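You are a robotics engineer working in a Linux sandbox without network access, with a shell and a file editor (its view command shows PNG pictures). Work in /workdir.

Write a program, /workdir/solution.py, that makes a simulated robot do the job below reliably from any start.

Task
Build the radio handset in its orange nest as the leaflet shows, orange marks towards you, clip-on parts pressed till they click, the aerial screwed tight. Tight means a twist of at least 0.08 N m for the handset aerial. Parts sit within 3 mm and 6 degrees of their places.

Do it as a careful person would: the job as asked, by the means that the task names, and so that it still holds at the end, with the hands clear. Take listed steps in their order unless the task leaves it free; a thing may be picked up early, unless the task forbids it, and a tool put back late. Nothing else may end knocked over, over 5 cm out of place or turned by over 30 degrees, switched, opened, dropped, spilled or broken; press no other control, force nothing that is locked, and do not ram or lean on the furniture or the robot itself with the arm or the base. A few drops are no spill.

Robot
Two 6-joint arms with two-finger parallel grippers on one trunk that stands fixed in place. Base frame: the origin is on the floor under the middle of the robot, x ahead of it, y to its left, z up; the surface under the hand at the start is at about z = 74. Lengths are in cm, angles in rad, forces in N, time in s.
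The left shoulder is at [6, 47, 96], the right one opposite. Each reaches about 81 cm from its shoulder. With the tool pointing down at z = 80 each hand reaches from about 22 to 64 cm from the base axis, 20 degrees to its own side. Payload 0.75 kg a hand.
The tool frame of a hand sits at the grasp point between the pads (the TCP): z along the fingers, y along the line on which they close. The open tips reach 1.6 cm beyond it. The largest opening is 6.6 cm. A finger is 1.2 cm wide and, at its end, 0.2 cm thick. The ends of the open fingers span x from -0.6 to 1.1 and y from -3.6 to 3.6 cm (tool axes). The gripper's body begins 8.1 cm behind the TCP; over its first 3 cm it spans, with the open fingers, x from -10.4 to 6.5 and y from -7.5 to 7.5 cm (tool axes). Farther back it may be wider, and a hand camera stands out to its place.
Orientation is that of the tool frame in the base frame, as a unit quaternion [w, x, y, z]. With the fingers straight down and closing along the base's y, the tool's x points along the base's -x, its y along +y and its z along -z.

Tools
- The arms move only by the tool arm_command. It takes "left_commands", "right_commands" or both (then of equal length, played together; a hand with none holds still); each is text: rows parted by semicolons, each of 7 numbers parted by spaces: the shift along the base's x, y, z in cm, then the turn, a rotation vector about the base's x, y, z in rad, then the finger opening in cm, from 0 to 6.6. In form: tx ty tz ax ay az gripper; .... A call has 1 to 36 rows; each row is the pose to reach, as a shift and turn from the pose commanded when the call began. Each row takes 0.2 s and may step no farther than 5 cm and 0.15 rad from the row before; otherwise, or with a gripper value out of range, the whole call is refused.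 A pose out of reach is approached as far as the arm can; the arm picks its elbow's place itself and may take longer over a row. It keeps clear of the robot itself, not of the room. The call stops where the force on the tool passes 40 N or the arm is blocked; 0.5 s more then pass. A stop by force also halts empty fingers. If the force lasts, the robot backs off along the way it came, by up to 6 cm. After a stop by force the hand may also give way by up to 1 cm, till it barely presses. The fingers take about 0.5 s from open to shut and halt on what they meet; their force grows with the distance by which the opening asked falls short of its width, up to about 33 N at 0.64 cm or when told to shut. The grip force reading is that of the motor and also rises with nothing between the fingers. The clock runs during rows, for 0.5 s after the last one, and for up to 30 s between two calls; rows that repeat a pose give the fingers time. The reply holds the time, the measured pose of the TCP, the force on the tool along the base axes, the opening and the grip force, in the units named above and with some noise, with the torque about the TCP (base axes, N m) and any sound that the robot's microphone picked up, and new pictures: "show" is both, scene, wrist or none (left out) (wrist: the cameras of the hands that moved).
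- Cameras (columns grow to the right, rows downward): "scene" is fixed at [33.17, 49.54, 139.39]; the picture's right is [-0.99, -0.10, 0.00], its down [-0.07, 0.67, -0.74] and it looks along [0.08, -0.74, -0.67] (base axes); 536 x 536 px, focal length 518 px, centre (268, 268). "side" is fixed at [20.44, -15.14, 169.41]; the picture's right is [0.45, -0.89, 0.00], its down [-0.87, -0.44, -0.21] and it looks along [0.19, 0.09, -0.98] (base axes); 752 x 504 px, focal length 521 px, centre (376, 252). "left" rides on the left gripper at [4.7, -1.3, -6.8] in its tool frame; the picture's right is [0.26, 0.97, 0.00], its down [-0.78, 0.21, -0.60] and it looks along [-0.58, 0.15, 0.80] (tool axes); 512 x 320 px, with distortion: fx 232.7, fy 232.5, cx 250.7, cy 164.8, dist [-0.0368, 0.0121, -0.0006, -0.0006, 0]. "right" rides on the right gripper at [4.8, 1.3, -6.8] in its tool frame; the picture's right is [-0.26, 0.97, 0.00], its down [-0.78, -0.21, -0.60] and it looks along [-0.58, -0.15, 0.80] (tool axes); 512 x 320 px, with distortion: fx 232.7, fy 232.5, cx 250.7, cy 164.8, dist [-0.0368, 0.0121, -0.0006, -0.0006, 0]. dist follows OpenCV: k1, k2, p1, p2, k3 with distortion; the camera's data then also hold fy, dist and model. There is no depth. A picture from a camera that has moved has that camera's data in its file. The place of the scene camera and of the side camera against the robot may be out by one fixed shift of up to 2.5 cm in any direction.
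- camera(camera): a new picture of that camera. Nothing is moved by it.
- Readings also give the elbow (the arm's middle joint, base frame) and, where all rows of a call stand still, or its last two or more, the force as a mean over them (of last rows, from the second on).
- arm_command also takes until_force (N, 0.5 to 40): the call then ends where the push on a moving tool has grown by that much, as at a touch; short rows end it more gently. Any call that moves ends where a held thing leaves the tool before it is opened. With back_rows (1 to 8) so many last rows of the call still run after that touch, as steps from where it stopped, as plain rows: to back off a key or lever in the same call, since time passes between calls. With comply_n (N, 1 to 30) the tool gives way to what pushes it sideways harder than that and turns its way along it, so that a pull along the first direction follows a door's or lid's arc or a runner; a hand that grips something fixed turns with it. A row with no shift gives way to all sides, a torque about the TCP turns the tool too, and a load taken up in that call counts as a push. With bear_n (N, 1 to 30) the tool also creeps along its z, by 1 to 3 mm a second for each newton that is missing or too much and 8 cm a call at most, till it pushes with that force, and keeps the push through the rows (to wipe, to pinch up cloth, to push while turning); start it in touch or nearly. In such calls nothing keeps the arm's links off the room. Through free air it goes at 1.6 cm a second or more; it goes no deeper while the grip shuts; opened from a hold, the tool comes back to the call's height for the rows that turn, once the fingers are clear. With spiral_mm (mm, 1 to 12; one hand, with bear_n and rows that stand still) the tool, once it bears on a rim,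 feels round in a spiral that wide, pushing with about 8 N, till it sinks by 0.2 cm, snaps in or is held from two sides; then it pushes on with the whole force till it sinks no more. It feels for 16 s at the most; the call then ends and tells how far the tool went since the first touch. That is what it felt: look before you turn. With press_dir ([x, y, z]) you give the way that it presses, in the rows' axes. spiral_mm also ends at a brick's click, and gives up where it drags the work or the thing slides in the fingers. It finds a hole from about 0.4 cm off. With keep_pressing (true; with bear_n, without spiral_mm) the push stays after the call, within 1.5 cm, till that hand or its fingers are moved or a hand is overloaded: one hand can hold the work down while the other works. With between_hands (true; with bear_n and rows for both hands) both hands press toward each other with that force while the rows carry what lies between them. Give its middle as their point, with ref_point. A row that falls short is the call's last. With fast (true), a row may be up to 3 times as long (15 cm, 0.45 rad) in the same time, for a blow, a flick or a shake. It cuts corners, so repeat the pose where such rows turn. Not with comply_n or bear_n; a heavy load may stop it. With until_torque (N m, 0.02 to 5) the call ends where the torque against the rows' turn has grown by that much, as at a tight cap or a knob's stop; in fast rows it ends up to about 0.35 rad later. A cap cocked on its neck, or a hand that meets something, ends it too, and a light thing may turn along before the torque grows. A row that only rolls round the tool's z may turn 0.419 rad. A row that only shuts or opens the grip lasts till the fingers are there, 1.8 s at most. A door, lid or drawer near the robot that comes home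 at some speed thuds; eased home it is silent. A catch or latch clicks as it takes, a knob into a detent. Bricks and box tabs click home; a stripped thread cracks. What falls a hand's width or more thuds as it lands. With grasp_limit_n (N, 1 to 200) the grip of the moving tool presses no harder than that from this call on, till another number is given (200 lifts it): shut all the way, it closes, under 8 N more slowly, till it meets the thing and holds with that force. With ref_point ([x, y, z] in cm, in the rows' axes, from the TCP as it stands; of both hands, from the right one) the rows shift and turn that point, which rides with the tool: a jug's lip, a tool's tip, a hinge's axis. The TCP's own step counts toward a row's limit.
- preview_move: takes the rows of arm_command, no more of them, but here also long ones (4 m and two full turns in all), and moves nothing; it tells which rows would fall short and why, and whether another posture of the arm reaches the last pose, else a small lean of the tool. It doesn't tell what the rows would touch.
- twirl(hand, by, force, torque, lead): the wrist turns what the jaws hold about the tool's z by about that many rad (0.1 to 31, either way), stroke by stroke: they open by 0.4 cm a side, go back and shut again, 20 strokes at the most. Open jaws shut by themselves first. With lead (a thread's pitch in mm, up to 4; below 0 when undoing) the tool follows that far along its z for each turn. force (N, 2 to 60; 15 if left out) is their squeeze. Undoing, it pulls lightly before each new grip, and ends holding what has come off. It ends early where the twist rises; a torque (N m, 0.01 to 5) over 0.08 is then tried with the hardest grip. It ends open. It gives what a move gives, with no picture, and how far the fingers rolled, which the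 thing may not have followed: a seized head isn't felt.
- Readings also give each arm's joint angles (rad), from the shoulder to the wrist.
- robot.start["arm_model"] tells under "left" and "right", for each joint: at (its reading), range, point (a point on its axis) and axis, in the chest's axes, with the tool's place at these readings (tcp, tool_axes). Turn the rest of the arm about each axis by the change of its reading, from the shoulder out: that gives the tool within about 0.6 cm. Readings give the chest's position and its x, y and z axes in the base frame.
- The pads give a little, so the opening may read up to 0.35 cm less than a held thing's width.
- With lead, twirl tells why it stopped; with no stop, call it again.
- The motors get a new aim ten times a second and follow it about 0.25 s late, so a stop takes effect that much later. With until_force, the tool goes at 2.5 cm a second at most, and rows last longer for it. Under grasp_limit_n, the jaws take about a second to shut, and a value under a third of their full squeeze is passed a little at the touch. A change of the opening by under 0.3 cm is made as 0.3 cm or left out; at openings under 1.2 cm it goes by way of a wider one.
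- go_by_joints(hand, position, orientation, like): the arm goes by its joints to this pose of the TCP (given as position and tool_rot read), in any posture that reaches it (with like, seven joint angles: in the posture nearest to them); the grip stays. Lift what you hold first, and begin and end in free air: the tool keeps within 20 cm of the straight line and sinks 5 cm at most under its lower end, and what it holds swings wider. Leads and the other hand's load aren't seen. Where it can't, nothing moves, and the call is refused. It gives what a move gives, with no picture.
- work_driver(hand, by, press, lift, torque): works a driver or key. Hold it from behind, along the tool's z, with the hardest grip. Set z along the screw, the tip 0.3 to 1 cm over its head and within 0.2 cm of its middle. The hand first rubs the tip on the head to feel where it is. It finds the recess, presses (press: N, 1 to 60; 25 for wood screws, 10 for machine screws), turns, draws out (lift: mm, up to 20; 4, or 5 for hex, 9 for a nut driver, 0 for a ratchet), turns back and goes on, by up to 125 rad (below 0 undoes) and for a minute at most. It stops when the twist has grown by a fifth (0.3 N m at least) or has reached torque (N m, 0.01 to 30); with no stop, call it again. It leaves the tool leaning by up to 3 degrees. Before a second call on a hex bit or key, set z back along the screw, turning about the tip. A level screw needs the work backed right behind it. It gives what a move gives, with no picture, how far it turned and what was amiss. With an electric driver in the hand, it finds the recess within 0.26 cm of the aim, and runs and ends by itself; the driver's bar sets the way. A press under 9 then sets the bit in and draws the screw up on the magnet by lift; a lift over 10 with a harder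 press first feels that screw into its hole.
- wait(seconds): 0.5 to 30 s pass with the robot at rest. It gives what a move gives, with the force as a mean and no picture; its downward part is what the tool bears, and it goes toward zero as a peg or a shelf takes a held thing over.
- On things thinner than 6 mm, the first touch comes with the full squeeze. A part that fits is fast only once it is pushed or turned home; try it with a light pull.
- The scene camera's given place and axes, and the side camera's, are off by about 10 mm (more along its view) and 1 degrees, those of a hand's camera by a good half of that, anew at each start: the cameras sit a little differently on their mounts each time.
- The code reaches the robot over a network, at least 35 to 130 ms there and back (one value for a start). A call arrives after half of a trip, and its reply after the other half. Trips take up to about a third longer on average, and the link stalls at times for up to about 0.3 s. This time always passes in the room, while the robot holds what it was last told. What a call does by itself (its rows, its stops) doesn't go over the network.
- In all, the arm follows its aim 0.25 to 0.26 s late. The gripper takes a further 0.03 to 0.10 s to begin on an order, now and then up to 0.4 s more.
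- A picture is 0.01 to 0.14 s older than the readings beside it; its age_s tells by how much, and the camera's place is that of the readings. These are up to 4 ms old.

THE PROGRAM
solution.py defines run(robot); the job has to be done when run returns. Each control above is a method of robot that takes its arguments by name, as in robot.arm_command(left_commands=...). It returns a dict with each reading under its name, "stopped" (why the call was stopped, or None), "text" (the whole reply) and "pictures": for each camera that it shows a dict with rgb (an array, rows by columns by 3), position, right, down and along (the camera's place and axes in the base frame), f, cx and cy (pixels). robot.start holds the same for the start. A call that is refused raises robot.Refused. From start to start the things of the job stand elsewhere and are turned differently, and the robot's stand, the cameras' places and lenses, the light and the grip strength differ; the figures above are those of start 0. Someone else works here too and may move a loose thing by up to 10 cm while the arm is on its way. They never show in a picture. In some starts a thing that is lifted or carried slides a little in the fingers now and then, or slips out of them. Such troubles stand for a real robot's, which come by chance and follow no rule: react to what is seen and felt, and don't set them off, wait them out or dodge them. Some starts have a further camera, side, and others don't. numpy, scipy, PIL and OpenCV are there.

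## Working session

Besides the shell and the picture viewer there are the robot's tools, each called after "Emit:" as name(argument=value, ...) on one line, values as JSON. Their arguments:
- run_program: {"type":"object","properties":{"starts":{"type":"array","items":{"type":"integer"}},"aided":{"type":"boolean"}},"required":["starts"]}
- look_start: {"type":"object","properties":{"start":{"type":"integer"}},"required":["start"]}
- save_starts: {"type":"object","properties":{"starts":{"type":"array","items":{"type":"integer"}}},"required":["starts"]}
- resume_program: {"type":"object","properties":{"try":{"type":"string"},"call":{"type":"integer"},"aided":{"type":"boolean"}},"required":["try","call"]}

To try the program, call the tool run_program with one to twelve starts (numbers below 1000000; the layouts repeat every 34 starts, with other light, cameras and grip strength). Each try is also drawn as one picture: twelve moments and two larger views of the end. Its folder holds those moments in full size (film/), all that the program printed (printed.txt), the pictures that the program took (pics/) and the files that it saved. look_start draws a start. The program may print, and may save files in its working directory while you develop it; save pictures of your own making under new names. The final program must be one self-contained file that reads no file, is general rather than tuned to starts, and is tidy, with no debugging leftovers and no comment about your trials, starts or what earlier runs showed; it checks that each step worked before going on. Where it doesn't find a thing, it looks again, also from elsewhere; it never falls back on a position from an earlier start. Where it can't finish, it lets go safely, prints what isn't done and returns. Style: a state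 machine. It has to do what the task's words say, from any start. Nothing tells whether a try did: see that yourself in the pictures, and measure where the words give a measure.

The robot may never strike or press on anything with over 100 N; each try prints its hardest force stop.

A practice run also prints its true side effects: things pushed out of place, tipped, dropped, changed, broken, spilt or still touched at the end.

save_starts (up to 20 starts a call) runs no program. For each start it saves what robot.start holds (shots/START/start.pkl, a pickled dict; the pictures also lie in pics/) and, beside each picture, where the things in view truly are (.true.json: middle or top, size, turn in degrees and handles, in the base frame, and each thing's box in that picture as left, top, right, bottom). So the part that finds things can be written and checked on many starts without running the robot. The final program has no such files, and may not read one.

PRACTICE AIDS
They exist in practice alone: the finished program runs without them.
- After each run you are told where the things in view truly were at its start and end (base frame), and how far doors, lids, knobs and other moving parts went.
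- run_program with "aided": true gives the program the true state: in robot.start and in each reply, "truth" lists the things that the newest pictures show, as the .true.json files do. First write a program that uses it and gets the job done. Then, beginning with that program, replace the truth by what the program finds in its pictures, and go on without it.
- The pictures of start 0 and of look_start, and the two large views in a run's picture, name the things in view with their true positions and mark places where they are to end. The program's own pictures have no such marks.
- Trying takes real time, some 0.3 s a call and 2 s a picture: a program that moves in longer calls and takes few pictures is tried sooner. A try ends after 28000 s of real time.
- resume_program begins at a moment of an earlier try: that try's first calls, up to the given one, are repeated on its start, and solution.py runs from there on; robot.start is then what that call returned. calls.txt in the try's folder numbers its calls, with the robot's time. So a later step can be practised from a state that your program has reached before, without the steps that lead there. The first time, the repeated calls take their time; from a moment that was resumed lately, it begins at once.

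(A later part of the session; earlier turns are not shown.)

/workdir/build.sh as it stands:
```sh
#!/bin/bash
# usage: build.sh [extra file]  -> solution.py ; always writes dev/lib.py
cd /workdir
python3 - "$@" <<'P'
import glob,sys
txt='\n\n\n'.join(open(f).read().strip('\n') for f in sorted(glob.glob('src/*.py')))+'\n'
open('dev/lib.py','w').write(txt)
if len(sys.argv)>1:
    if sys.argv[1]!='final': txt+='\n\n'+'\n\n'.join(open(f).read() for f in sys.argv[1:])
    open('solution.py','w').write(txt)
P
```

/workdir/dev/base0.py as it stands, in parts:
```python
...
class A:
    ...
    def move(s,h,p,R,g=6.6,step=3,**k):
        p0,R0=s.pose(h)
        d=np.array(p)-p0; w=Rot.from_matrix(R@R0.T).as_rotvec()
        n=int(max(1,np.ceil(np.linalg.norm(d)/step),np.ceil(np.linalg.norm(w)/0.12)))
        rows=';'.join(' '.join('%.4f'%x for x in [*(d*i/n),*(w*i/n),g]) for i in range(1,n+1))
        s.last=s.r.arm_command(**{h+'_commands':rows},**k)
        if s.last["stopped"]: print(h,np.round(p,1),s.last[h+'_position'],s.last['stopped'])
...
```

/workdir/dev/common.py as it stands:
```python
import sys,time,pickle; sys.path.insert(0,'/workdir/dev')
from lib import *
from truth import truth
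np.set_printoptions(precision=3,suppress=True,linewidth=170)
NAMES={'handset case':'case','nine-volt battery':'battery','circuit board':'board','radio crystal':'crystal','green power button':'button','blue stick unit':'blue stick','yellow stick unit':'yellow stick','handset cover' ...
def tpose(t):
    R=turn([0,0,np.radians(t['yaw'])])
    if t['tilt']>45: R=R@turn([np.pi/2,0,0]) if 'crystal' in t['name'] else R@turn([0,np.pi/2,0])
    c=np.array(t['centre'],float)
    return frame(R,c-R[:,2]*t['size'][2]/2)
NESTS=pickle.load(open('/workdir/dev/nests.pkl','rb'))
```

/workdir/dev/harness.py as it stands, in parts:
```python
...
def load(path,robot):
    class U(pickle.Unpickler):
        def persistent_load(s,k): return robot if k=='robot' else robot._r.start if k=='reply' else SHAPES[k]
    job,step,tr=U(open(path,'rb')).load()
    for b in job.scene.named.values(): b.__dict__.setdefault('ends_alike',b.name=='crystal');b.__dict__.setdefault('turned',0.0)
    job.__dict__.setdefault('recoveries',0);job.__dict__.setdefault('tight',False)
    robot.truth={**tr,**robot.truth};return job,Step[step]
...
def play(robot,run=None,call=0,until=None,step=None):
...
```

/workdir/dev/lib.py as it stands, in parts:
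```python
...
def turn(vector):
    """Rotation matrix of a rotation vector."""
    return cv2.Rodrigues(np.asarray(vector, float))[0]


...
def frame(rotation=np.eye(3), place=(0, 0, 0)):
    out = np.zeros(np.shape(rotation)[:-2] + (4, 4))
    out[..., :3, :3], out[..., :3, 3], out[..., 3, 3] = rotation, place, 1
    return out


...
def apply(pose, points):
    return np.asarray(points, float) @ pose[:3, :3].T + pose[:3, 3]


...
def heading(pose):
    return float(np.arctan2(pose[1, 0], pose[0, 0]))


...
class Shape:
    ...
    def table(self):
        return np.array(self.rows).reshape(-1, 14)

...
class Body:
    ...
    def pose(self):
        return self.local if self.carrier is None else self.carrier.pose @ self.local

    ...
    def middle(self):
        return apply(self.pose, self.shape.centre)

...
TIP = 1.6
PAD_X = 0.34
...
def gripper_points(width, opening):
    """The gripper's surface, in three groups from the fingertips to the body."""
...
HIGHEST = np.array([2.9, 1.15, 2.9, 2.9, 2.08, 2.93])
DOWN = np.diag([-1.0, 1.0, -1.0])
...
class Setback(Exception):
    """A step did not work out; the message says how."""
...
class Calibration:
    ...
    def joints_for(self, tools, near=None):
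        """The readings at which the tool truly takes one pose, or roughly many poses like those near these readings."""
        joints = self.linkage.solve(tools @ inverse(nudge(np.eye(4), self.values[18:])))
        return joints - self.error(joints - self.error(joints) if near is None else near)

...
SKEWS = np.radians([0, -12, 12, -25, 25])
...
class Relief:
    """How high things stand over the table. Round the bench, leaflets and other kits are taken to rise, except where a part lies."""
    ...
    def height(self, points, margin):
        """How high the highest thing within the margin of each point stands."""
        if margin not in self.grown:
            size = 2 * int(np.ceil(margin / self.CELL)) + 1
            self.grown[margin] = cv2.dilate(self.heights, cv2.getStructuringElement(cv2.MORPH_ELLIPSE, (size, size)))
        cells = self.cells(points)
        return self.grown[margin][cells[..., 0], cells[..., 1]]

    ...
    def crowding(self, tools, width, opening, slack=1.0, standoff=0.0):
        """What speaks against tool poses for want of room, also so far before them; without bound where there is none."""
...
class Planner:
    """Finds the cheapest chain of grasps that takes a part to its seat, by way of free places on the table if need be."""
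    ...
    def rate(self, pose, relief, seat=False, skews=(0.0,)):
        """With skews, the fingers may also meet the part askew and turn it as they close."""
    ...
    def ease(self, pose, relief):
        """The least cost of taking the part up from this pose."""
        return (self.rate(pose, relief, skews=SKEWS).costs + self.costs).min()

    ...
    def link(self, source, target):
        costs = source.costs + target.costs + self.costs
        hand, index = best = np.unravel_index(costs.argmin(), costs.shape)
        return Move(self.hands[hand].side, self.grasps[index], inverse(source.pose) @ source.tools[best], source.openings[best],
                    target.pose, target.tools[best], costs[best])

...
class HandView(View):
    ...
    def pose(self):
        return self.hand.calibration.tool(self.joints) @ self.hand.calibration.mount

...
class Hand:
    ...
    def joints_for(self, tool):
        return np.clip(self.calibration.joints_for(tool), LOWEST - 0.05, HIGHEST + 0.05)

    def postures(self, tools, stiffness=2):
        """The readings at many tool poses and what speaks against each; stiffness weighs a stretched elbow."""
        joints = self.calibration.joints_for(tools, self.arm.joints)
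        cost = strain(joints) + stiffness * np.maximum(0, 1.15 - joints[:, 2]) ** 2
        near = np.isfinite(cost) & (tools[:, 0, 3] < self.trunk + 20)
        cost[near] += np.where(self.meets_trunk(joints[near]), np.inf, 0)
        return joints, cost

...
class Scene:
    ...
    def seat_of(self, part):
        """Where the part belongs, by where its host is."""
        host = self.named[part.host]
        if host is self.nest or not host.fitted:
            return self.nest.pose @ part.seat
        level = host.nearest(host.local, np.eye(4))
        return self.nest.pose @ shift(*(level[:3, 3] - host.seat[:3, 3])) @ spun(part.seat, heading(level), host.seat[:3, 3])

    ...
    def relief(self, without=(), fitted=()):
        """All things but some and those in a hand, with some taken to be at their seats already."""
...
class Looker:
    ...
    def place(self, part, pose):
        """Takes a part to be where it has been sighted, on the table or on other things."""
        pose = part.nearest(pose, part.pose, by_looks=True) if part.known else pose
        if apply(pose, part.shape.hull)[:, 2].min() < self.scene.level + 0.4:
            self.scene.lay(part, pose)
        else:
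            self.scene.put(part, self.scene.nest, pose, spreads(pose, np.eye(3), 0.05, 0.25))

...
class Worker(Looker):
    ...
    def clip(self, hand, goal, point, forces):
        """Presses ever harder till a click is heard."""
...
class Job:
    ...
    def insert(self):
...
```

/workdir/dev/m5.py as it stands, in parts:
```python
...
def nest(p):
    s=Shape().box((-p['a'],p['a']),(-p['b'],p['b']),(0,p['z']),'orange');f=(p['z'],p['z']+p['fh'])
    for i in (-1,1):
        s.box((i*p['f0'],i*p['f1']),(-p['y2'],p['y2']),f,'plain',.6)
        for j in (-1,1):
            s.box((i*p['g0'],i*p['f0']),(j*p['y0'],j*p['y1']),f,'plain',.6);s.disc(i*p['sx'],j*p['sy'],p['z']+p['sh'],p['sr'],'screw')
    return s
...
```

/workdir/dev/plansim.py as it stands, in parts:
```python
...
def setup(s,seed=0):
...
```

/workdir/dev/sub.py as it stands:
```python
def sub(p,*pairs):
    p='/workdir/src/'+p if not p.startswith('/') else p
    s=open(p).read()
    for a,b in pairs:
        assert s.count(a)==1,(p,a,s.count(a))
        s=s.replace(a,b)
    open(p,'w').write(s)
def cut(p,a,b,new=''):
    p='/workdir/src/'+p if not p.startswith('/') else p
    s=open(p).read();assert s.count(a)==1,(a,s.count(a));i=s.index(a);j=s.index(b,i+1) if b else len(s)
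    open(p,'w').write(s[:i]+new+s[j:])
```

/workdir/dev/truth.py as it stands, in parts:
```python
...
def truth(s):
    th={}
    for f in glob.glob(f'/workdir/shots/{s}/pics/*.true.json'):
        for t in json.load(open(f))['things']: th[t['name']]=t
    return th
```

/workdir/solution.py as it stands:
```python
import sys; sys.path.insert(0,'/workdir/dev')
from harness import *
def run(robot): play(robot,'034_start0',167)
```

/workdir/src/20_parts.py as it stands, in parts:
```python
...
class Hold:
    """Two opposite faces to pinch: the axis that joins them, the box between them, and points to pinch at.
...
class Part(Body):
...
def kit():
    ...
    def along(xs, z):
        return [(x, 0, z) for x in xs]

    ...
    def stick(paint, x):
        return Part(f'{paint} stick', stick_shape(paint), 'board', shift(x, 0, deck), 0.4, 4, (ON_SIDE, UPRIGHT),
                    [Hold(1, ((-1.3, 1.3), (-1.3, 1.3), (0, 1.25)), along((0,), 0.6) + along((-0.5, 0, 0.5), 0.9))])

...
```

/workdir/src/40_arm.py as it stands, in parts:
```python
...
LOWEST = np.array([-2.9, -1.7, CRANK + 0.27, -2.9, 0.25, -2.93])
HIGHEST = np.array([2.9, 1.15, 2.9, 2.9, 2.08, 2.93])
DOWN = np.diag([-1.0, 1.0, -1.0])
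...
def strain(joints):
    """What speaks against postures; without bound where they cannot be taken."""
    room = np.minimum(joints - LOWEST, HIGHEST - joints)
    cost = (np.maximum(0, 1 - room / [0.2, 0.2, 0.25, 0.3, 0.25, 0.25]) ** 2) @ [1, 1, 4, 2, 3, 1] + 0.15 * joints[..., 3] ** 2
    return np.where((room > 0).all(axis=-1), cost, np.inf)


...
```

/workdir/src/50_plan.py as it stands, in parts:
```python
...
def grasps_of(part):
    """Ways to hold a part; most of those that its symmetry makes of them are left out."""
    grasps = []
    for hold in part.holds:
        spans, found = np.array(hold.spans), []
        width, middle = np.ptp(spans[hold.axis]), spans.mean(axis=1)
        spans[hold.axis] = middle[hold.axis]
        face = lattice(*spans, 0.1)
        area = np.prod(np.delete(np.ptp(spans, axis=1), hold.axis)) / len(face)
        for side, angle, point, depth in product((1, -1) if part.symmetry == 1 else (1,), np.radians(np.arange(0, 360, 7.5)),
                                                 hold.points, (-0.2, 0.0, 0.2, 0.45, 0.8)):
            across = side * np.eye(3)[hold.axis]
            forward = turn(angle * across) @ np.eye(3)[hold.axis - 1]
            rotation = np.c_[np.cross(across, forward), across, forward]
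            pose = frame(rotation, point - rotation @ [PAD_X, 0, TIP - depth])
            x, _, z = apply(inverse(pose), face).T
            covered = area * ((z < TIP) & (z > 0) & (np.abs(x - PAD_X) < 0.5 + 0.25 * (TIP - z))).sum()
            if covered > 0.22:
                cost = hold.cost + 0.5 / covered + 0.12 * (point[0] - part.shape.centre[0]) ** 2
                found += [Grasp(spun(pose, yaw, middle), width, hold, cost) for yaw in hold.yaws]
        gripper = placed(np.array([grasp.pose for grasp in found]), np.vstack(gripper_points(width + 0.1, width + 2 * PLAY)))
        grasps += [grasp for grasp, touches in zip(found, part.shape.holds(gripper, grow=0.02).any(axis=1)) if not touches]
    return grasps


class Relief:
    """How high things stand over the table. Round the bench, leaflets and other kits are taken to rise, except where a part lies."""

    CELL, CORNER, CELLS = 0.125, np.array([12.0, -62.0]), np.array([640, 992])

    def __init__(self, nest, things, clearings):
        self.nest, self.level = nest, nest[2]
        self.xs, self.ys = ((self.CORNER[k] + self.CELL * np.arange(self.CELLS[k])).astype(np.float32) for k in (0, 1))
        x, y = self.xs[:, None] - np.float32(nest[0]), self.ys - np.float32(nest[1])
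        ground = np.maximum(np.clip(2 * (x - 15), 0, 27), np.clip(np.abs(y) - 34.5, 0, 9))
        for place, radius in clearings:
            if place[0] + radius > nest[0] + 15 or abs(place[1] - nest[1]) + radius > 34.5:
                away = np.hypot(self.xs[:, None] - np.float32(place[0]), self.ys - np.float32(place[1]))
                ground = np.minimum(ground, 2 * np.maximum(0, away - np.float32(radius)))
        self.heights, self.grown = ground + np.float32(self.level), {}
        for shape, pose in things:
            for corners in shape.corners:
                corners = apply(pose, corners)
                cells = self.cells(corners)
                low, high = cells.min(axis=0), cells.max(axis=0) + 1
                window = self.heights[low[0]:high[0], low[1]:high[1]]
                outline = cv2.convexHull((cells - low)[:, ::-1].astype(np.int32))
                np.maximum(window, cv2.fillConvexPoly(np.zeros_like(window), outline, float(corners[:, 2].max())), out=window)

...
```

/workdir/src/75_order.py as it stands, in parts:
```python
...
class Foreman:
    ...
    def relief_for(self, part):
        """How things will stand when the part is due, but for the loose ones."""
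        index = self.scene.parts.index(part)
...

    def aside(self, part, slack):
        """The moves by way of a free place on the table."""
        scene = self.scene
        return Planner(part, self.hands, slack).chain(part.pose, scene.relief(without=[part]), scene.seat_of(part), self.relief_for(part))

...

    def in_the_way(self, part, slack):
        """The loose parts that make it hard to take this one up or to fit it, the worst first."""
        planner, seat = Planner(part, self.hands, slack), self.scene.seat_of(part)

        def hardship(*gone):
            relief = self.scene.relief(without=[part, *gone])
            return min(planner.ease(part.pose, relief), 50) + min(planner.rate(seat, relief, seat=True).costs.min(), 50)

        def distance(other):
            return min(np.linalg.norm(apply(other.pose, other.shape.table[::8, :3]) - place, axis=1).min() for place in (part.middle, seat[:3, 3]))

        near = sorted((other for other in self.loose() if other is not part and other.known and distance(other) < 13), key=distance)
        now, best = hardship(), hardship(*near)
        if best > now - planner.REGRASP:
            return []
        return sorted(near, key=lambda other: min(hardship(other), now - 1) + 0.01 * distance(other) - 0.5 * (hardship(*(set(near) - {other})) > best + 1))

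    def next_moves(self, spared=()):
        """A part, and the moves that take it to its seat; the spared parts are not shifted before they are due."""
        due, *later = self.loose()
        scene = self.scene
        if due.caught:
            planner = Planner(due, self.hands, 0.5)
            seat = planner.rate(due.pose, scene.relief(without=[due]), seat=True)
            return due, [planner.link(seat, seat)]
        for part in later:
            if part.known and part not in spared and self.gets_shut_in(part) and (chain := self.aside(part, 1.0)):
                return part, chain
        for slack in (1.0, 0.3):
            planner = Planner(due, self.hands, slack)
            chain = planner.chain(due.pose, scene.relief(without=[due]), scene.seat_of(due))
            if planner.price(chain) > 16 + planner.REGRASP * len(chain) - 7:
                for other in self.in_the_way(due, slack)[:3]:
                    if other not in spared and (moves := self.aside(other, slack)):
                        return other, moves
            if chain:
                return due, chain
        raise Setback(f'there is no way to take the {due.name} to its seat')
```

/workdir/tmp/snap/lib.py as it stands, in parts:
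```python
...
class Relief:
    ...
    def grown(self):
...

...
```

```bash
cd /workdir/dev; export OPENBLAS_NUM_THREADS=1; cat > pf.py <<'P'
from plansim import *
def state(s,seed,name):
    w=setup(s,seed);sc=w.scene
    for p in sc.parts:
        if p.name==name: break
        p.local=p.seat.copy();p.fitted=True
    return w,sc,sc.named[name]
def draw(sc,p,rel):
    h=np.clip((rel.heights-74)*40,0,255).astype(np.uint8);im=cv2.applyColorMap(h,cv2.COLORMAP_VIRIDIS)
    for c in p.shape.corners:
        cells=rel.cells(apply(p.pose,c));cv2.polylines(im,[cv2.convexHull(cells[:,::-1].astype(np.int32))],True,(0,0,255),1)
    return im[:520,160:830][::-1,::-1]
if __name__=='__main__':
    ims=[]
    for s,name in ((3,'cover'),(10,'battery'),(19,'yellow stick'),(21,'blue cap')):
        w,sc,p=state(s,1,name);rel=sc.relief(without=[p]);hands=list(w.hands.values())
        print(s,name,'nest',sc.nest.middle.round(1),'part',p.middle.round(1),np.degrees(heading(p.pose)).round(),p.pose[2,2].round(2))
        for slack in (1,.3):
            pl=Planner(p,hands,slack);empty=Relief(rel.nest,[],[(p.middle,30)])
            print('  slack',slack,'pick',(pl.rate(p.pose,rel,skews=SKEWS).costs+pl.costs).min(1).round(1),'free',(pl.rate(p.pose,empty,skews=SKEWS).costs+pl.costs).min(1).round(1),'seat',pl.rate(sc.seat_of(p),rel,seat=True).costs.min(1).round(1))
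        ims.append(draw(sc,p,rel))
    cv2.imwrite('/workdir/tmp/a.png',np.vstack([np.hstack(ims[:2]),np.hstack(ims[2:])]))
P
python3 pf.py
```

```text
3 cover nest [51.9  7.  74.4] part [63.8  1.1 76. ] -79.0 1.0
  slack 1 pick [inf inf] free [inf inf] seat [0.2 3.5]
  slack 0.3 pick [inf inf] free [inf inf] seat [0.2 3.2]
10 battery nest [51.8 -3.  74.4] part [64.  -3.5 74.8] 112.0 1.0
  slack 1 pick [inf inf] free [inf inf] seat [2.9 0.9]
  slack 0.3 pick [inf inf] free [inf inf] seat [2.9 0.9]
19 yellow stick nest [46.8  7.5 74.4] part [ 63.3 -12.8  75.3] 135.0 -0.0
  slack 1 pick [inf inf] free [inf inf] seat [0.3 0.8]
  slack 0.3 pick [inf inf] free [inf inf] seat [0.3 0.8]
21 blue cap nest [41.9 -3.3 74.4] part [ 62.5 -24.5  74.7] 137.0 1.0
  slack 1 pick [inf inf] free [inf 1.5] seat [0.3 0.8]
  slack 0.3 pick [inf inf] free [inf 1.5] seat [0.3 0.3]
```

View /workdir/tmp/a.png

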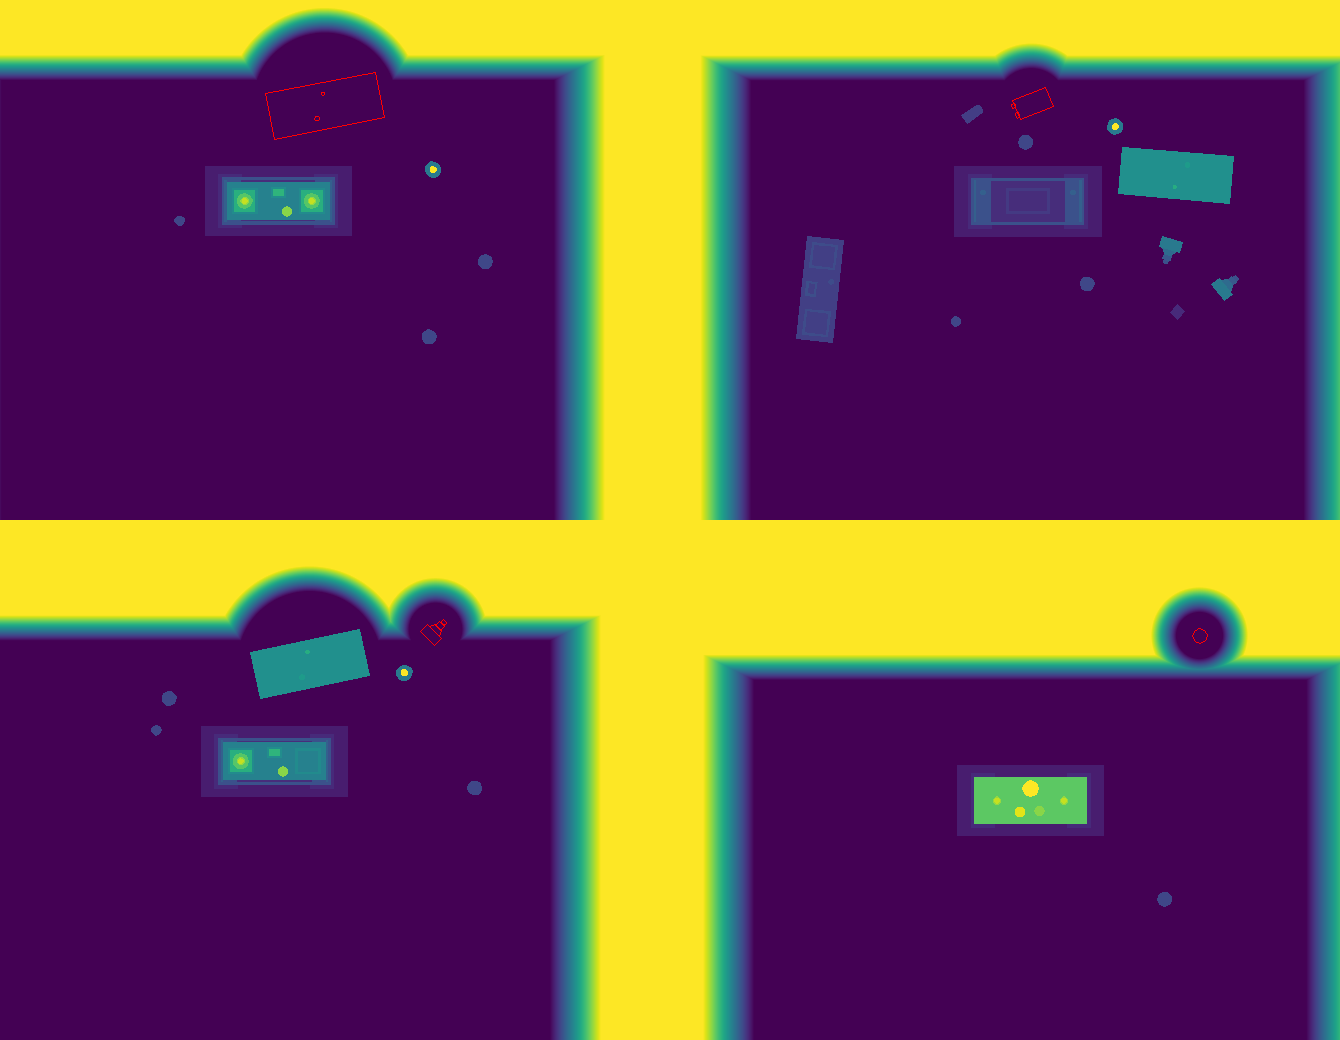

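```bash
cd /workdir/dev; export OPENBLAS_NUM_THREADS=1; cat ../src/35_hand.py | head -42; python3 - <<'P'
from plansim import *
st=pickle.load(open('/workdir/shots/0/start.pkl','rb'))
m=st['arm_model']['right'];print([j['range'] for j in m['joints']] if 'joints' in m else m)
rows=[]
for s in range(34):
    T=truth(s);L=T.get('handset leaflet')
    for n,t in T.items():
        if n in NAMES:
            c=np.array(t['centre']);d=np.hypot(c[0]-6,47-abs(c[1]));rows.append((round(d,1),s,NAMES[n],c[:2].tolist(),t['yaw']))
rows.sort(reverse=True)
for r in rows[:36]: print(*r)
P
```

```text
# ---------------------------------------------------------------- the gripper

TIP = 1.6
PAD_X = 0.34
# Sections of a finger: z, then its span along x and, from the pad outwards, along y.
FINGER = np.array([(TIP, -0.154, 0.833, 0.0, 0.162), (-0.9, -1.019, 1.343, 0.232, 1.245), (-2.2, -1.6, 1.6, 0.25, 1.85),
                   (-5.5, -3.4, 1.6, 0.25, 2.0)])
KNUCKLE = np.array([(-3.0, -1.0, 1.8, 0.6, 3.4), (-5.5, -3.0, 2.0, 0.6, 4.0)])
# The corners of the open gripper that the robot keeps clear of its own trunk.
CORNERS = np.array([*product((-1.8, 1.9), (-3.7, 3.7), [TIP]), *product((-2.0, 2.0), (-5.5, 5.5), [-4.0]),
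                    *product((-3.4, 6.5), (-8.1, 0, 8.1), [-8.1]), *product([6.5], (-3, 3), [-5.6]), *product([-10.4], (-3, 3), [-11])])


def section(row, width, side):
    z, x0, x1, y0, y1 = row
    return np.array([(x0, y0, z), (x1, y0, z), (x1, y1, z), (x0, y1, z)]) * [1, side, 1] + side * width / 2 * Y


def finger_shape(width):
    """The outlines of the fingers' ends."""
    shape = Shape()
    for side in (-1, 1):
        tip, root = (section(row, width, side) for row in FINGER[:2])
        shape.solid(np.vstack([tip, root]))
        normals = unit(np.cross(tip - root, np.roll(root, -1, axis=0) - root))
        normals *= np.sign((normals * (root - shape.corners[-1].mean(axis=0))).sum(axis=1, keepdims=True))
        for k in range(4):
            shape.edge(tip[k], root[k], normals[k - 1], normals[k], 'dark', 0)
            shape.edge(tip[k], tip[(k + 1) % 4], normals[k], Z, 'dark', 0)
    return shape


def lattice(xs, ys, zs, spacing):
    return np.array(list(product(*(np.linspace(a, b, int(np.ceil((b - a) / spacing)) + 1) for a, b in (xs, ys, zs)))))


def finger_points(rows, count, width, opening):
    """Points on the space that both fingers sweep between two widths."""
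    steps = np.linspace(0, 1, count)[:, None]
    return np.array([(x, side * y, z) for z, x0, x1, y0, y1 in rows[0] + steps * (rows[1] - rows[0])
                     for x in (x0, (x0 + x1) / 2, x1) for y in (width / 2 + y0, opening / 2 + y1) for side in (-1, 1)])

{'at': [0.49794, -0.07784, 0.0, 1.88373, -0.00035, 1.35717, 0.4941], 'range': [[-3.05433, 3.05433], [-1.81514, 1.22173], [0.0, 0.0], [0.03491, 3.10669], [-3.05433, 3.05433], [-1.8326, 2.19911], [-3.05433, 3.05433]], 'point': [[6.0, -47.0, -4.8], [6.0, -47.0, 0.0], [6.0, -47.0, 0.0], [9.17, -45.28, 30.37], [26.26, -35.99, 25.71], [34.8, -31.35, 23.39], [34.6, -31.46, 12.91]], 'axis': [[0.0, 0.0, 1.0], [-0.4776, 0.8786, 0.0], [0.0, 0.0, 0.0], [-0.4776, 0.8786, 0.0], [0.8544, 0.4644, -0.2329], [-0.4776, 0.8786, -0.0003], [-0.0186, -0.0105, -0.9998]], 'slides': [False, False, False, False, False, False, False], 'tcp': [34.44, -31.56, 3.42], 'tool_axes': [[-0.9998, -0.0029, 0.0178], [-0.0031, 0.9999, -0.0104], [-0.0178, -0.0105, -0.9998]]}
73.8 3 cover [63.8, 1.1] -79.0
72.5 10 battery [64.0, -3.5] 112.0
72.5 2 aerial [66.9, -7.7] -59.0
72.4 23 cover [62.0, -1.1] -91.0
72.2 27 cover [62.5, 2.1] -85.0
71.7 22 cover [62.8, 3.3] 68.0
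71.4 20 button [60.4, 0.7] -152.0
71.3 10 button [62.8, 3.9] -30.0
70.9 5 cover [62.1, 3.6] 95.0
69.9 26 cover [61.0, -3.8] -90.0
69.5 16 cover [59.5, 2.6] -105.0
69.2 10 blue cap [59.2, -2.7] -156.0
68.9 29 button [57.5, -1.2] 128.0
68.9 19 cover [59.0, 3.0] -78.0
68.3 28 yellow cap [61.6, -7.3] -60.0
68.3 12 lens [57.1, 1.7] -178.0
67.9 18 cover [57.6, -2.8] -106.0
67.9 6 cover [57.8, 3.1] -91.0
67.2 14 cover [56.4, 2.6] -92.0
67.1 9 cover [58.8, -5.6] -79.0
67.1 4 aerial [58.7, -5.4] -73.0
67.0 31 cover [58.5, -5.4] 72.0
67.0 2 cover [63.9, 13.3] -80.0
66.9 1 lens [57.2, 3.9] -132.0
66.7 30 cover [57.1, 4.2] 95.0
66.7 20 cover [63.0, 12.3] -70.0
66.7 19 yellow stick [63.3, -12.8] 20.0
66.6 23 blue cap [61.8, 10.7] 62.0
66.6 16 blue stick [61.5, -10.2] 64.0
66.6 15 lens [59.1, 6.8] -139.0
66.4 25 yellow stick [56.3, -3.7] 87.0
66.1 2 blue cap [63.3, -14.0] 70.0
65.9 16 yellow cap [63.5, 14.8] 42.0
65.8 27 blue cap [61.6, -11.8] 62.0
65.8 8 lens [53.0, 0.9] -81.0
65.8 8 cover [59.9, 9.3] -84.0
```

```bash
cd /workdir/dev; export OPENBLAS_NUM_THREADS=1; sed -n 43,70p ../src/35_hand.py; cat > reach.py <<'P'
from plansim import *
import lib
w=setup(3,1);h=w.hands['right'];rel=Relief(np.array([80,0,74.]),[],[])
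for lim in (1.15,1.2):
  lib.HIGHEST[1]=lim
  for z in (74.3,77.4):
    out=[]
    for tilt in (30,37.5,45,52.5,60,67.5):
      for flip in (0,1):
        ds=np.arange(60,80,.1);R=turn(.6*Z)@turn(-np.radians(tilt)*Y)@DOWN@turn(flip*np.pi*Z);low=min((R@[x,0,TIP])[2] for x in (-.154,.833))
        T=np.array([frame(R,np.array([6+d*np.cos(.6),-47+d*np.sin(.6),z-low-(R@[0,0,0])[2]])-(R@[PAD_X,0,TIP-.3])*[1,1,0]) for d in ds])
        j,c=h.postures(T);ok=np.isfinite(c);cr=rel.crowding(T[:1],2,3,.3)
        out.append('%g%s:%.1f(%.1f)'%(tilt,'f'*flip,ds[ok].max() if ok.any() else 0,cr[0]))
    print(lim,z,*out)
P
python3 reach.py
```

```text
@cache
def gripper_points(width, opening):
    """The gripper's surface, in three groups from the fingertips to the body."""
    around = np.linspace(0, 2 * np.pi, 12, endpoint=False)
    wrist = [(4 * np.cos(a), 4 * np.sin(a), z) for a in around for z in (-13, -16, -19, -22)]
    return (finger_points(FINGER[:2], 7, width, opening),
            np.vstack([finger_points(rows, 4, width, opening) for rows in (FINGER[1:3], FINGER[2:], KNUCKLE)]),
            np.vstack([lattice((-10.4, 6.5), (-7.5, 7.5), (-8.1, -8.1), 1.9), lattice((3.0, 6.4), (-3.4, 3.4), (-7.0, -5.6), 1.7), wrist]))


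def block_fingers(view, mount, width):
    """Marks the pixels that the fingers cover."""
    for side, rows in product((-1, 1), (FINGER[:2], FINGER[1:3], FINGER[2:], KNUCKLE)):
        corners = np.vstack([section(row, width, side) for row in rows])
        pixels = view.project(apply(inverse(mount), corners))
        cv2.fillConvexPoly(view.blocked, cv2.convexHull(np.round(pixels).astype(np.int32)), 1)
    view.blocked = cv2.dilate(view.blocked, cv2.getStructuringElement(cv2.MORPH_ELLIPSE, (7, 7)))


def find_mount(view, told, width):
    """Where the camera truly sits on the gripper, from the fingers in its picture."""
    shape, prior = finger_shape(width), inverse(told)
    firm = firmness(prior, np.eye(3), 0.006, [0.35, 0.35, 0.7], about=told[:3, 3])
    starts = sorted((slide_search(view, shape, shift(z=z) @ prior, 28) for z in np.arange(-1.6, 1.7, 0.4)), key=lambda s: -s[0])
    match = max((refine(view, shape, pose, prior, firm) for _, pose in starts[:3]), key=lambda m: m.share)
    return inverse(match.pose), match.share
1.15 74.3 30:68.6(0.0) 30f:0.0(0.0) 37.5:70.4(0.4) 37.5f:0.0(0.9) 45:71.8(1.2) 45f:0.0(inf) 52.5:0.0(2.6) 52.5f:0.0(inf) 60:0.0(inf) 60f:0.0(inf) 67.5:0.0(inf) 67.5f:0.0(inf)
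1.15 77.4 30:69.4(0.0) 30f:0.0(0.0) 37.5:71.4(0.0) 37.5f:0.0(0.0) 45:73.0(0.0) 45f:0.0(0.2) 52.5:74.1(0.1) 52.5f:0.0(1.5) 60:0.0(0.6) 60f:0.0(inf) 67.5:0.0(1.7) 67.5f:0.0(inf)
1.2 74.3 30:69.3(0.0) 30f:0.0(0.0) 37.5:71.2(0.4) 37.5f:0.0(0.9) 45:72.7(1.2) 45f:0.0(inf) 52.5:0.0(2.6) 52.5f:0.0(inf) 60:0.0(inf) 60f:0.0(inf) 67.5:0.0(inf) 67.5f:0.0(inf)
1.2 77.4 30:70.0(0.0) 30f:0.0(0.0) 37.5:72.1(0.0) 37.5f:0.0(0.0) 45:73.8(0.0) 45f:0.0(0.2) 52.5:75.0(0.1) 52.5f:0.0(1.5) 60:0.0(0.6) 60f:0.0(inf) 67.5:0.0(1.7) 67.5f:0.0(inf)
```

```bash
cd /workdir/dev; export OPENBLAS_NUM_THREADS=1; python3 - <<'P'
from plansim import *
print(truth(21)['handset leaflet'])
for s in range(34):
    T=truth(s);L=T.get('handset leaflet');N=np.array(NESTS[s][:2])
    if not L: print(s,'no leaflet');continue
    a=np.radians(L['yaw']);u=np.array([np.cos(a),np.sin(a)]);v=np.array([-u[1],u[0]]);c=np.array(L['centre'][:2])-v*6.7
    out=[]
    for n,t in T.items():
        if n in NAMES:
            p=np.array(t['centre'][:2]);d=p-c
            if d@v>-7 or p[0]-N[0]>13.5: out.append('%s(rel %.0f,%.0f; front %.1f side %.1f)'%(NAMES[n],*(p-N),-d@v,abs(d@u)-21))
    if out: print(s,'edge',(c-N).round(1),L['yaw'],*out)
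P
```

```text
{'name': 'handset leaflet', 'centre': [69.1, -0.1, 87.3], 'size': [42.0, 19.3, 26.5], 'yaw': -90.0, 'tilt': 0, 'foot_top_z': [74.0, 100.5], 'box': [30, 185, 302, 332]}
0 no leaflet
2 no leaflet
3 no leaflet
4 no leaflet
5 no leaflet
6 no leaflet
7 no leaflet
8 no leaflet
9 no leaflet
10 no leaflet
11 edge [22.1  6.8] -85.0 aerial(rel 14,-12; front 9.8 side -3.5)
12 no leaflet
14 edge [19.4 -4.1] -89.0 aerial(rel 13,-16; front 6.6 side -9.0)
15 no leaflet
16 no leaflet
18 no leaflet
19 no leaflet
20 no leaflet
21 edge [20.5  3.2] -90.0 blue cap(rel 21,-21; front -0.1 side 3.4)
22 no leaflet
23 no leaflet
24 edge [22.3  8. ] -91.0 aerial(rel 16,-17; front 5.5 side 4.1)
25 edge [24.4 -5.4] -93.0 yellow stick(rel 14,4; front 10.4 side -11.9)
26 no leaflet
27 no leaflet
29 no leaflet
30 no leaflet
31 no leaflet
32 no leaflet
33 no leaflet
```

```bash
cd /workdir/dev; export OPENBLAS_NUM_THREADS=1; python3 - <<'P'
from sub import *
sub('50_plan.py',("away = np.hypot(self.xs[:, None] - np.float32(place[0]), self.ys - np.float32(place[1]))","away = np.hypot(np.maximum(0, self.xs[:, None] - np.float32(place[0])), self.ys - np.float32(place[1]))"),
("except where a part lies.","except up to where a part lies."))
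sub('40_arm.py',("HIGHEST = np.array([2.9, 1.15, 2.9, 2.9, 2.08, 2.93])","HIGHEST = np.array([2.9, 1.2, 2.9, 2.9, 2.08, 2.93])"),
("room / [0.2, 0.2, 0.25, 0.3, 0.25, 0.25]) ** 2) @ [1, 1, 4, 2, 3, 1]","room / [0.2, 0.2, 0.25, 0.3, 0.25, 0.25]) ** 2) @ [1, 2, 4, 2, 3, 1]"))
sub('20_parts.py',("""along((0,), 0.6) + along((-0.5, 0, 0.5), 0.9))])""","""along((0,), 0.6) + along((-0.5, 0, 0.5), 0.9)),
                     Hold(2, ((-0.3, 0.3), (-0.3, 0.3), (0, 3.06)), along((0,), 1.5), 4.0, firm=False)])"""))
P
cd ..; ./build.sh; cd dev; python3 pf.py
```

```text
3 cover nest [51.9  7.  74.4] part [63.8  1.1 76. ] -79.0 1.0
  slack 1 pick [inf inf] free [15.3  inf] seat [0.2 3.4]
  slack 0.3 pick [inf inf] free [15.3  inf] seat [0.2 3.3]
10 battery nest [51.8 -3.  74.4] part [64.  -3.5 74.8] 112.0 1.0
  slack 1 pick [inf inf] free [inf 9.2] seat [3.  0.8]
  slack 0.3 pick [inf inf] free [inf 9.2] seat [3.  0.8]
19 yellow stick nest [46.8  7.5 74.4] part [ 63.3 -12.8  75.3] 135.0 -0.0
  slack 1 pick [inf inf] free [inf 6.1] seat [0.3 0.8]
  slack 0.3 pick [ inf 16.3] free [inf 6.1] seat [0.3 0.8]
21 blue cap nest [41.9 -3.3 74.4] part [ 62.5 -24.5  74.7] 137.0 1.0
  slack 1 pick [inf inf] free [inf 1.5] seat [0.3 0.8]
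  slack 0.3 pick [inf 4.6] free [inf 1.5] seat [0.3 0.3]
```

```bash
cd /workdir/dev; export OPENBLAS_NUM_THREADS=1; python3 - <<'P'
from sub import *
sub('50_plan.py',("""        for side, angle, point, depth in product((1, -1) if part.symmetry == 1 else (1,), np.radians(np.arange(0, 360, 7.5)),
                                                 hold.points, (-0.2, 0.0, 0.2, 0.45, 0.8)):
""","""        sides, arc = ((1, -1), 360 / part.symmetry) if hold.axis == 2 or part.symmetry == 1 else ((1,), 360)
        for side, angle, point, depth in product(sides, np.radians(np.arange(0, arc, 7.5)), hold.points, (-0.2, 0.0, 0.2, 0.45, 0.8)):
"""))
P
cd ..; ./build.sh; cd dev; time (python3 plansim.py 1 3 10 & python3 plansim.py 1 19 21; wait)
```

```text
3 n=17 49s cov*!19 cry7 but>8 yelsti7
19 n=17 62s cry7 aer*1 yelsti>!13 blucap8
10 n=3 20s blucap*5 FAIL:battery
21 n=14 27s cry7
real	1m34.860s
user	2m40.308s
sys	0m2.604s
```

```bash
cd /workdir/dev; export OPENBLAS_NUM_THREADS=1; cat > pf2.py <<'P'
from pf import *
s,name=int(sys.argv[1]),sys.argv[2]
w,sc,p=state(s,1,name);hands=list(w.hands.values())
loose=[q for q in sc.parts if not q.fitted]
for slack in (1,.3):
    pl=Planner(p,hands,slack)
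    print(slack,'all loose gone',pl.ease(p.pose,sc.relief(without=loose)),'no fitted',pl.ease(p.pose,sc.relief(without=sc.parts)),'no nest',pl.ease(p.pose,sc.relief(without=sc.parts+[sc.nest])))
    print('  only',{q.name:round(pl.ease(p.pose,sc.relief(without=[x for x in loose if x is not q])),1) for q in loose[1:]})
rel=Relief(sc.nest.middle*[1,1,0]+74*Z,[],[(p.middle,30)]);r=pl.rate(p.pose,rel,skews=SKEWS);c=r.costs+pl.costs;b=np.unravel_index(c.argmin(),c.shape);T=r.tools[b];g=pl.grasps[b[1]]
print(np.isfinite(c).sum(),c.min(),np.degrees(np.arcsin(T[2,0])),T[:3,3],hands[b[0]].joints_for(T))
rel=sc.relief(without=loose)
for pts,(m,l,a) in zip(gripper_points(round(g.width,1),round(r.openings[b],1)),CLEARANCES):
    P=apply(T,pts);room=P[:,2]-rel.height(P,m*.3);k=room.argmin();print(room.min(),pts[k],P[k])
P
python3 pf2.py 10 battery
```

```text
1 all loose gone inf no fitted 9.99214940460666 no nest 9.224806775937514
  only {'board': np.float64(inf), 'crystal': np.float64(inf), 'button': np.float64(inf), 'blue stick': np.float64(inf), 'yellow stick': np.float64(inf), 'cover': np.float64(inf), 'aerial': np.float64(inf), 'lens': np.float64(inf), 'blue cap': np.float64(inf), 'yellow cap': np.float64(inf)}
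0.3 all loose gone inf no fitted 9.697771197164393 no nest 9.224806775937514
  only {'board': np.float64(inf), 'crystal': np.float64(inf), 'button': np.float64(inf), 'blue stick': np.float64(inf), 'yellow stick': np.float64(inf), 'cover': np.float64(inf), 'aerial': np.float64(inf), 'lens': np.float64(inf), 'blue cap': np.float64(inf), 'yellow cap': np.float64(inf)}
8 9.224806775937514 -45.0 [63.043 -3.887 76.293] [ 0.71   1.196  0.751 -0.504  0.489  0.688]
0.5728177131123573 [ 0.833 -2.4    1.6  ] [64.445 -5.909 74.573]
1.9799602076735852 [ 1.343 -2.632 -0.9  ] [62.558 -6.921 75.98 ]
0.1275246126688927 [ 6.4  1.7 -5.6] [54.539 -5.489 75.728]
```

```bash
cd /workdir/dev; export OPENBLAS_NUM_THREADS=1; python3 - <<'P'
from sub import *
cut('75_order.py','    def aside(self','    def in_the_way','''    def chain(self, part, slack):
        """The moves that take the due part to its seat, or any other there by way of a free place on the table."""
        scene, later = self.scene, None if part is self.loose()[0] else self.relief_for(part)
        return Planner(part, self.hands, slack).chain(part.pose, scene.relief(without=[part]), scene.seat_of(part), later)

    def gets_shut_in(self, part):
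        """Whether the part can be taken up now, but hardly once the handset has grown."""
        if np.linalg.norm(part.middle - self.scene.nest.middle) > 20:
            return False
        planner, (place, later) = Planner(part, self.hands), self.outlooks.get(part, (np.zeros(3), 0))
        if np.linalg.norm(place - part.middle) > 0.7:
            _, later = self.outlooks[part] = part.middle, planner.ease(part.pose, self.relief_for(part))
        return later > 12 and planner.ease(part.pose, self.scene.relief(without=self.loose())) < min(later - 6, 30)

''')
cut('75_order.py','    def next_moves',None,'''    def moves_for(self, part, spared):
        """The part and its moves, or one that is in its way and the moves of that; None if there is no way."""
        for slack in (1.0, 0.3):
            chain = self.chain(part, slack)
            if not chain or sum(move.cost for move in chain) > 16:
                for other in self.in_the_way(part, slack)[:3]:
                    if other not in spared and (moves := self.chain(other, slack)):
                        return other, moves
            if chain:
                return part, chain
        return None

    def next_moves(self, spared=()):
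        """A part, and the moves that take it to its seat; the spared parts are not shifted before they are due."""
        due, *later = self.loose()
        if due.caught:
            planner = Planner(due, self.hands, 0.5)
            seat = planner.rate(due.pose, self.scene.relief(without=[due]), seat=True)
            return due, [planner.link(seat, seat)]
        urgent = (part for part in later if part.known and part not in spared and self.gets_shut_in(part))
        for part in chained(urgent, [due]):
            if found := self.moves_for(part, spared):
                return found
        raise Setback(f'there is no way to take the {due.name} to its seat')
''')
P
cat ../src/00_head.py
```

```text
"""Builds the radio handset in its nest. Lengths are in cm, angles in rad, forces in N."""

from collections import Counter
from contextlib import suppress
from dataclasses import dataclass, field
from enum import Enum, auto
from functools import cache, cached_property
from itertools import cycle, product

import cv2
import numpy as np
from scipy.spatial import ConvexHull
from scipy.spatial.transform import Rotation

PAINTS = ['plain', 'dark', 'light', 'orange', 'yellow', 'green', 'blue', 'red', 'screw']
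PIXEL_ORIGIN = 0.5
```

```bash
cd /workdir/dev; export OPENBLAS_NUM_THREADS=1; python3 - <<'P'
from sub import *
sub('75_order.py',("""        urgent = (part for part in later if part.known and part not in spared and self.gets_shut_in(part))
        for part in chained(urgent, [due]):
""","""        urgent = [part for part in later if part.known and part not in spared and self.gets_shut_in(part)]
        for part in (*urgent, due):
"""))
P
cd ..; ./build.sh; cd dev; time (python3 plansim.py 1 10 2 27 & python3 plansim.py 1 23 22 5; wait); cat > ../solution.py <<'P'
import sys; sys.path.insert(0,'/workdir/dev')
from harness import *
def run(robot): play(robot)
P
```

```text
23 n=15 38s cry9 but7 cov>!14
10 n=21 72s aer*2 cov*0 bat*14 blucap*5 boa6 cry7 but>7 yelsti6
22 n=18 53s cry7 cov>!10
5 n=14 22s cry14 but6 yelsti7 cov>!9 aer6 blucap6
2 n=18 45s cry7 cov6 aer14
27 n=15 34s cry9 cov>!14 aer6 blucap6
real	2m36.748s
user	4m28.408s
sys	0m3.882s
```

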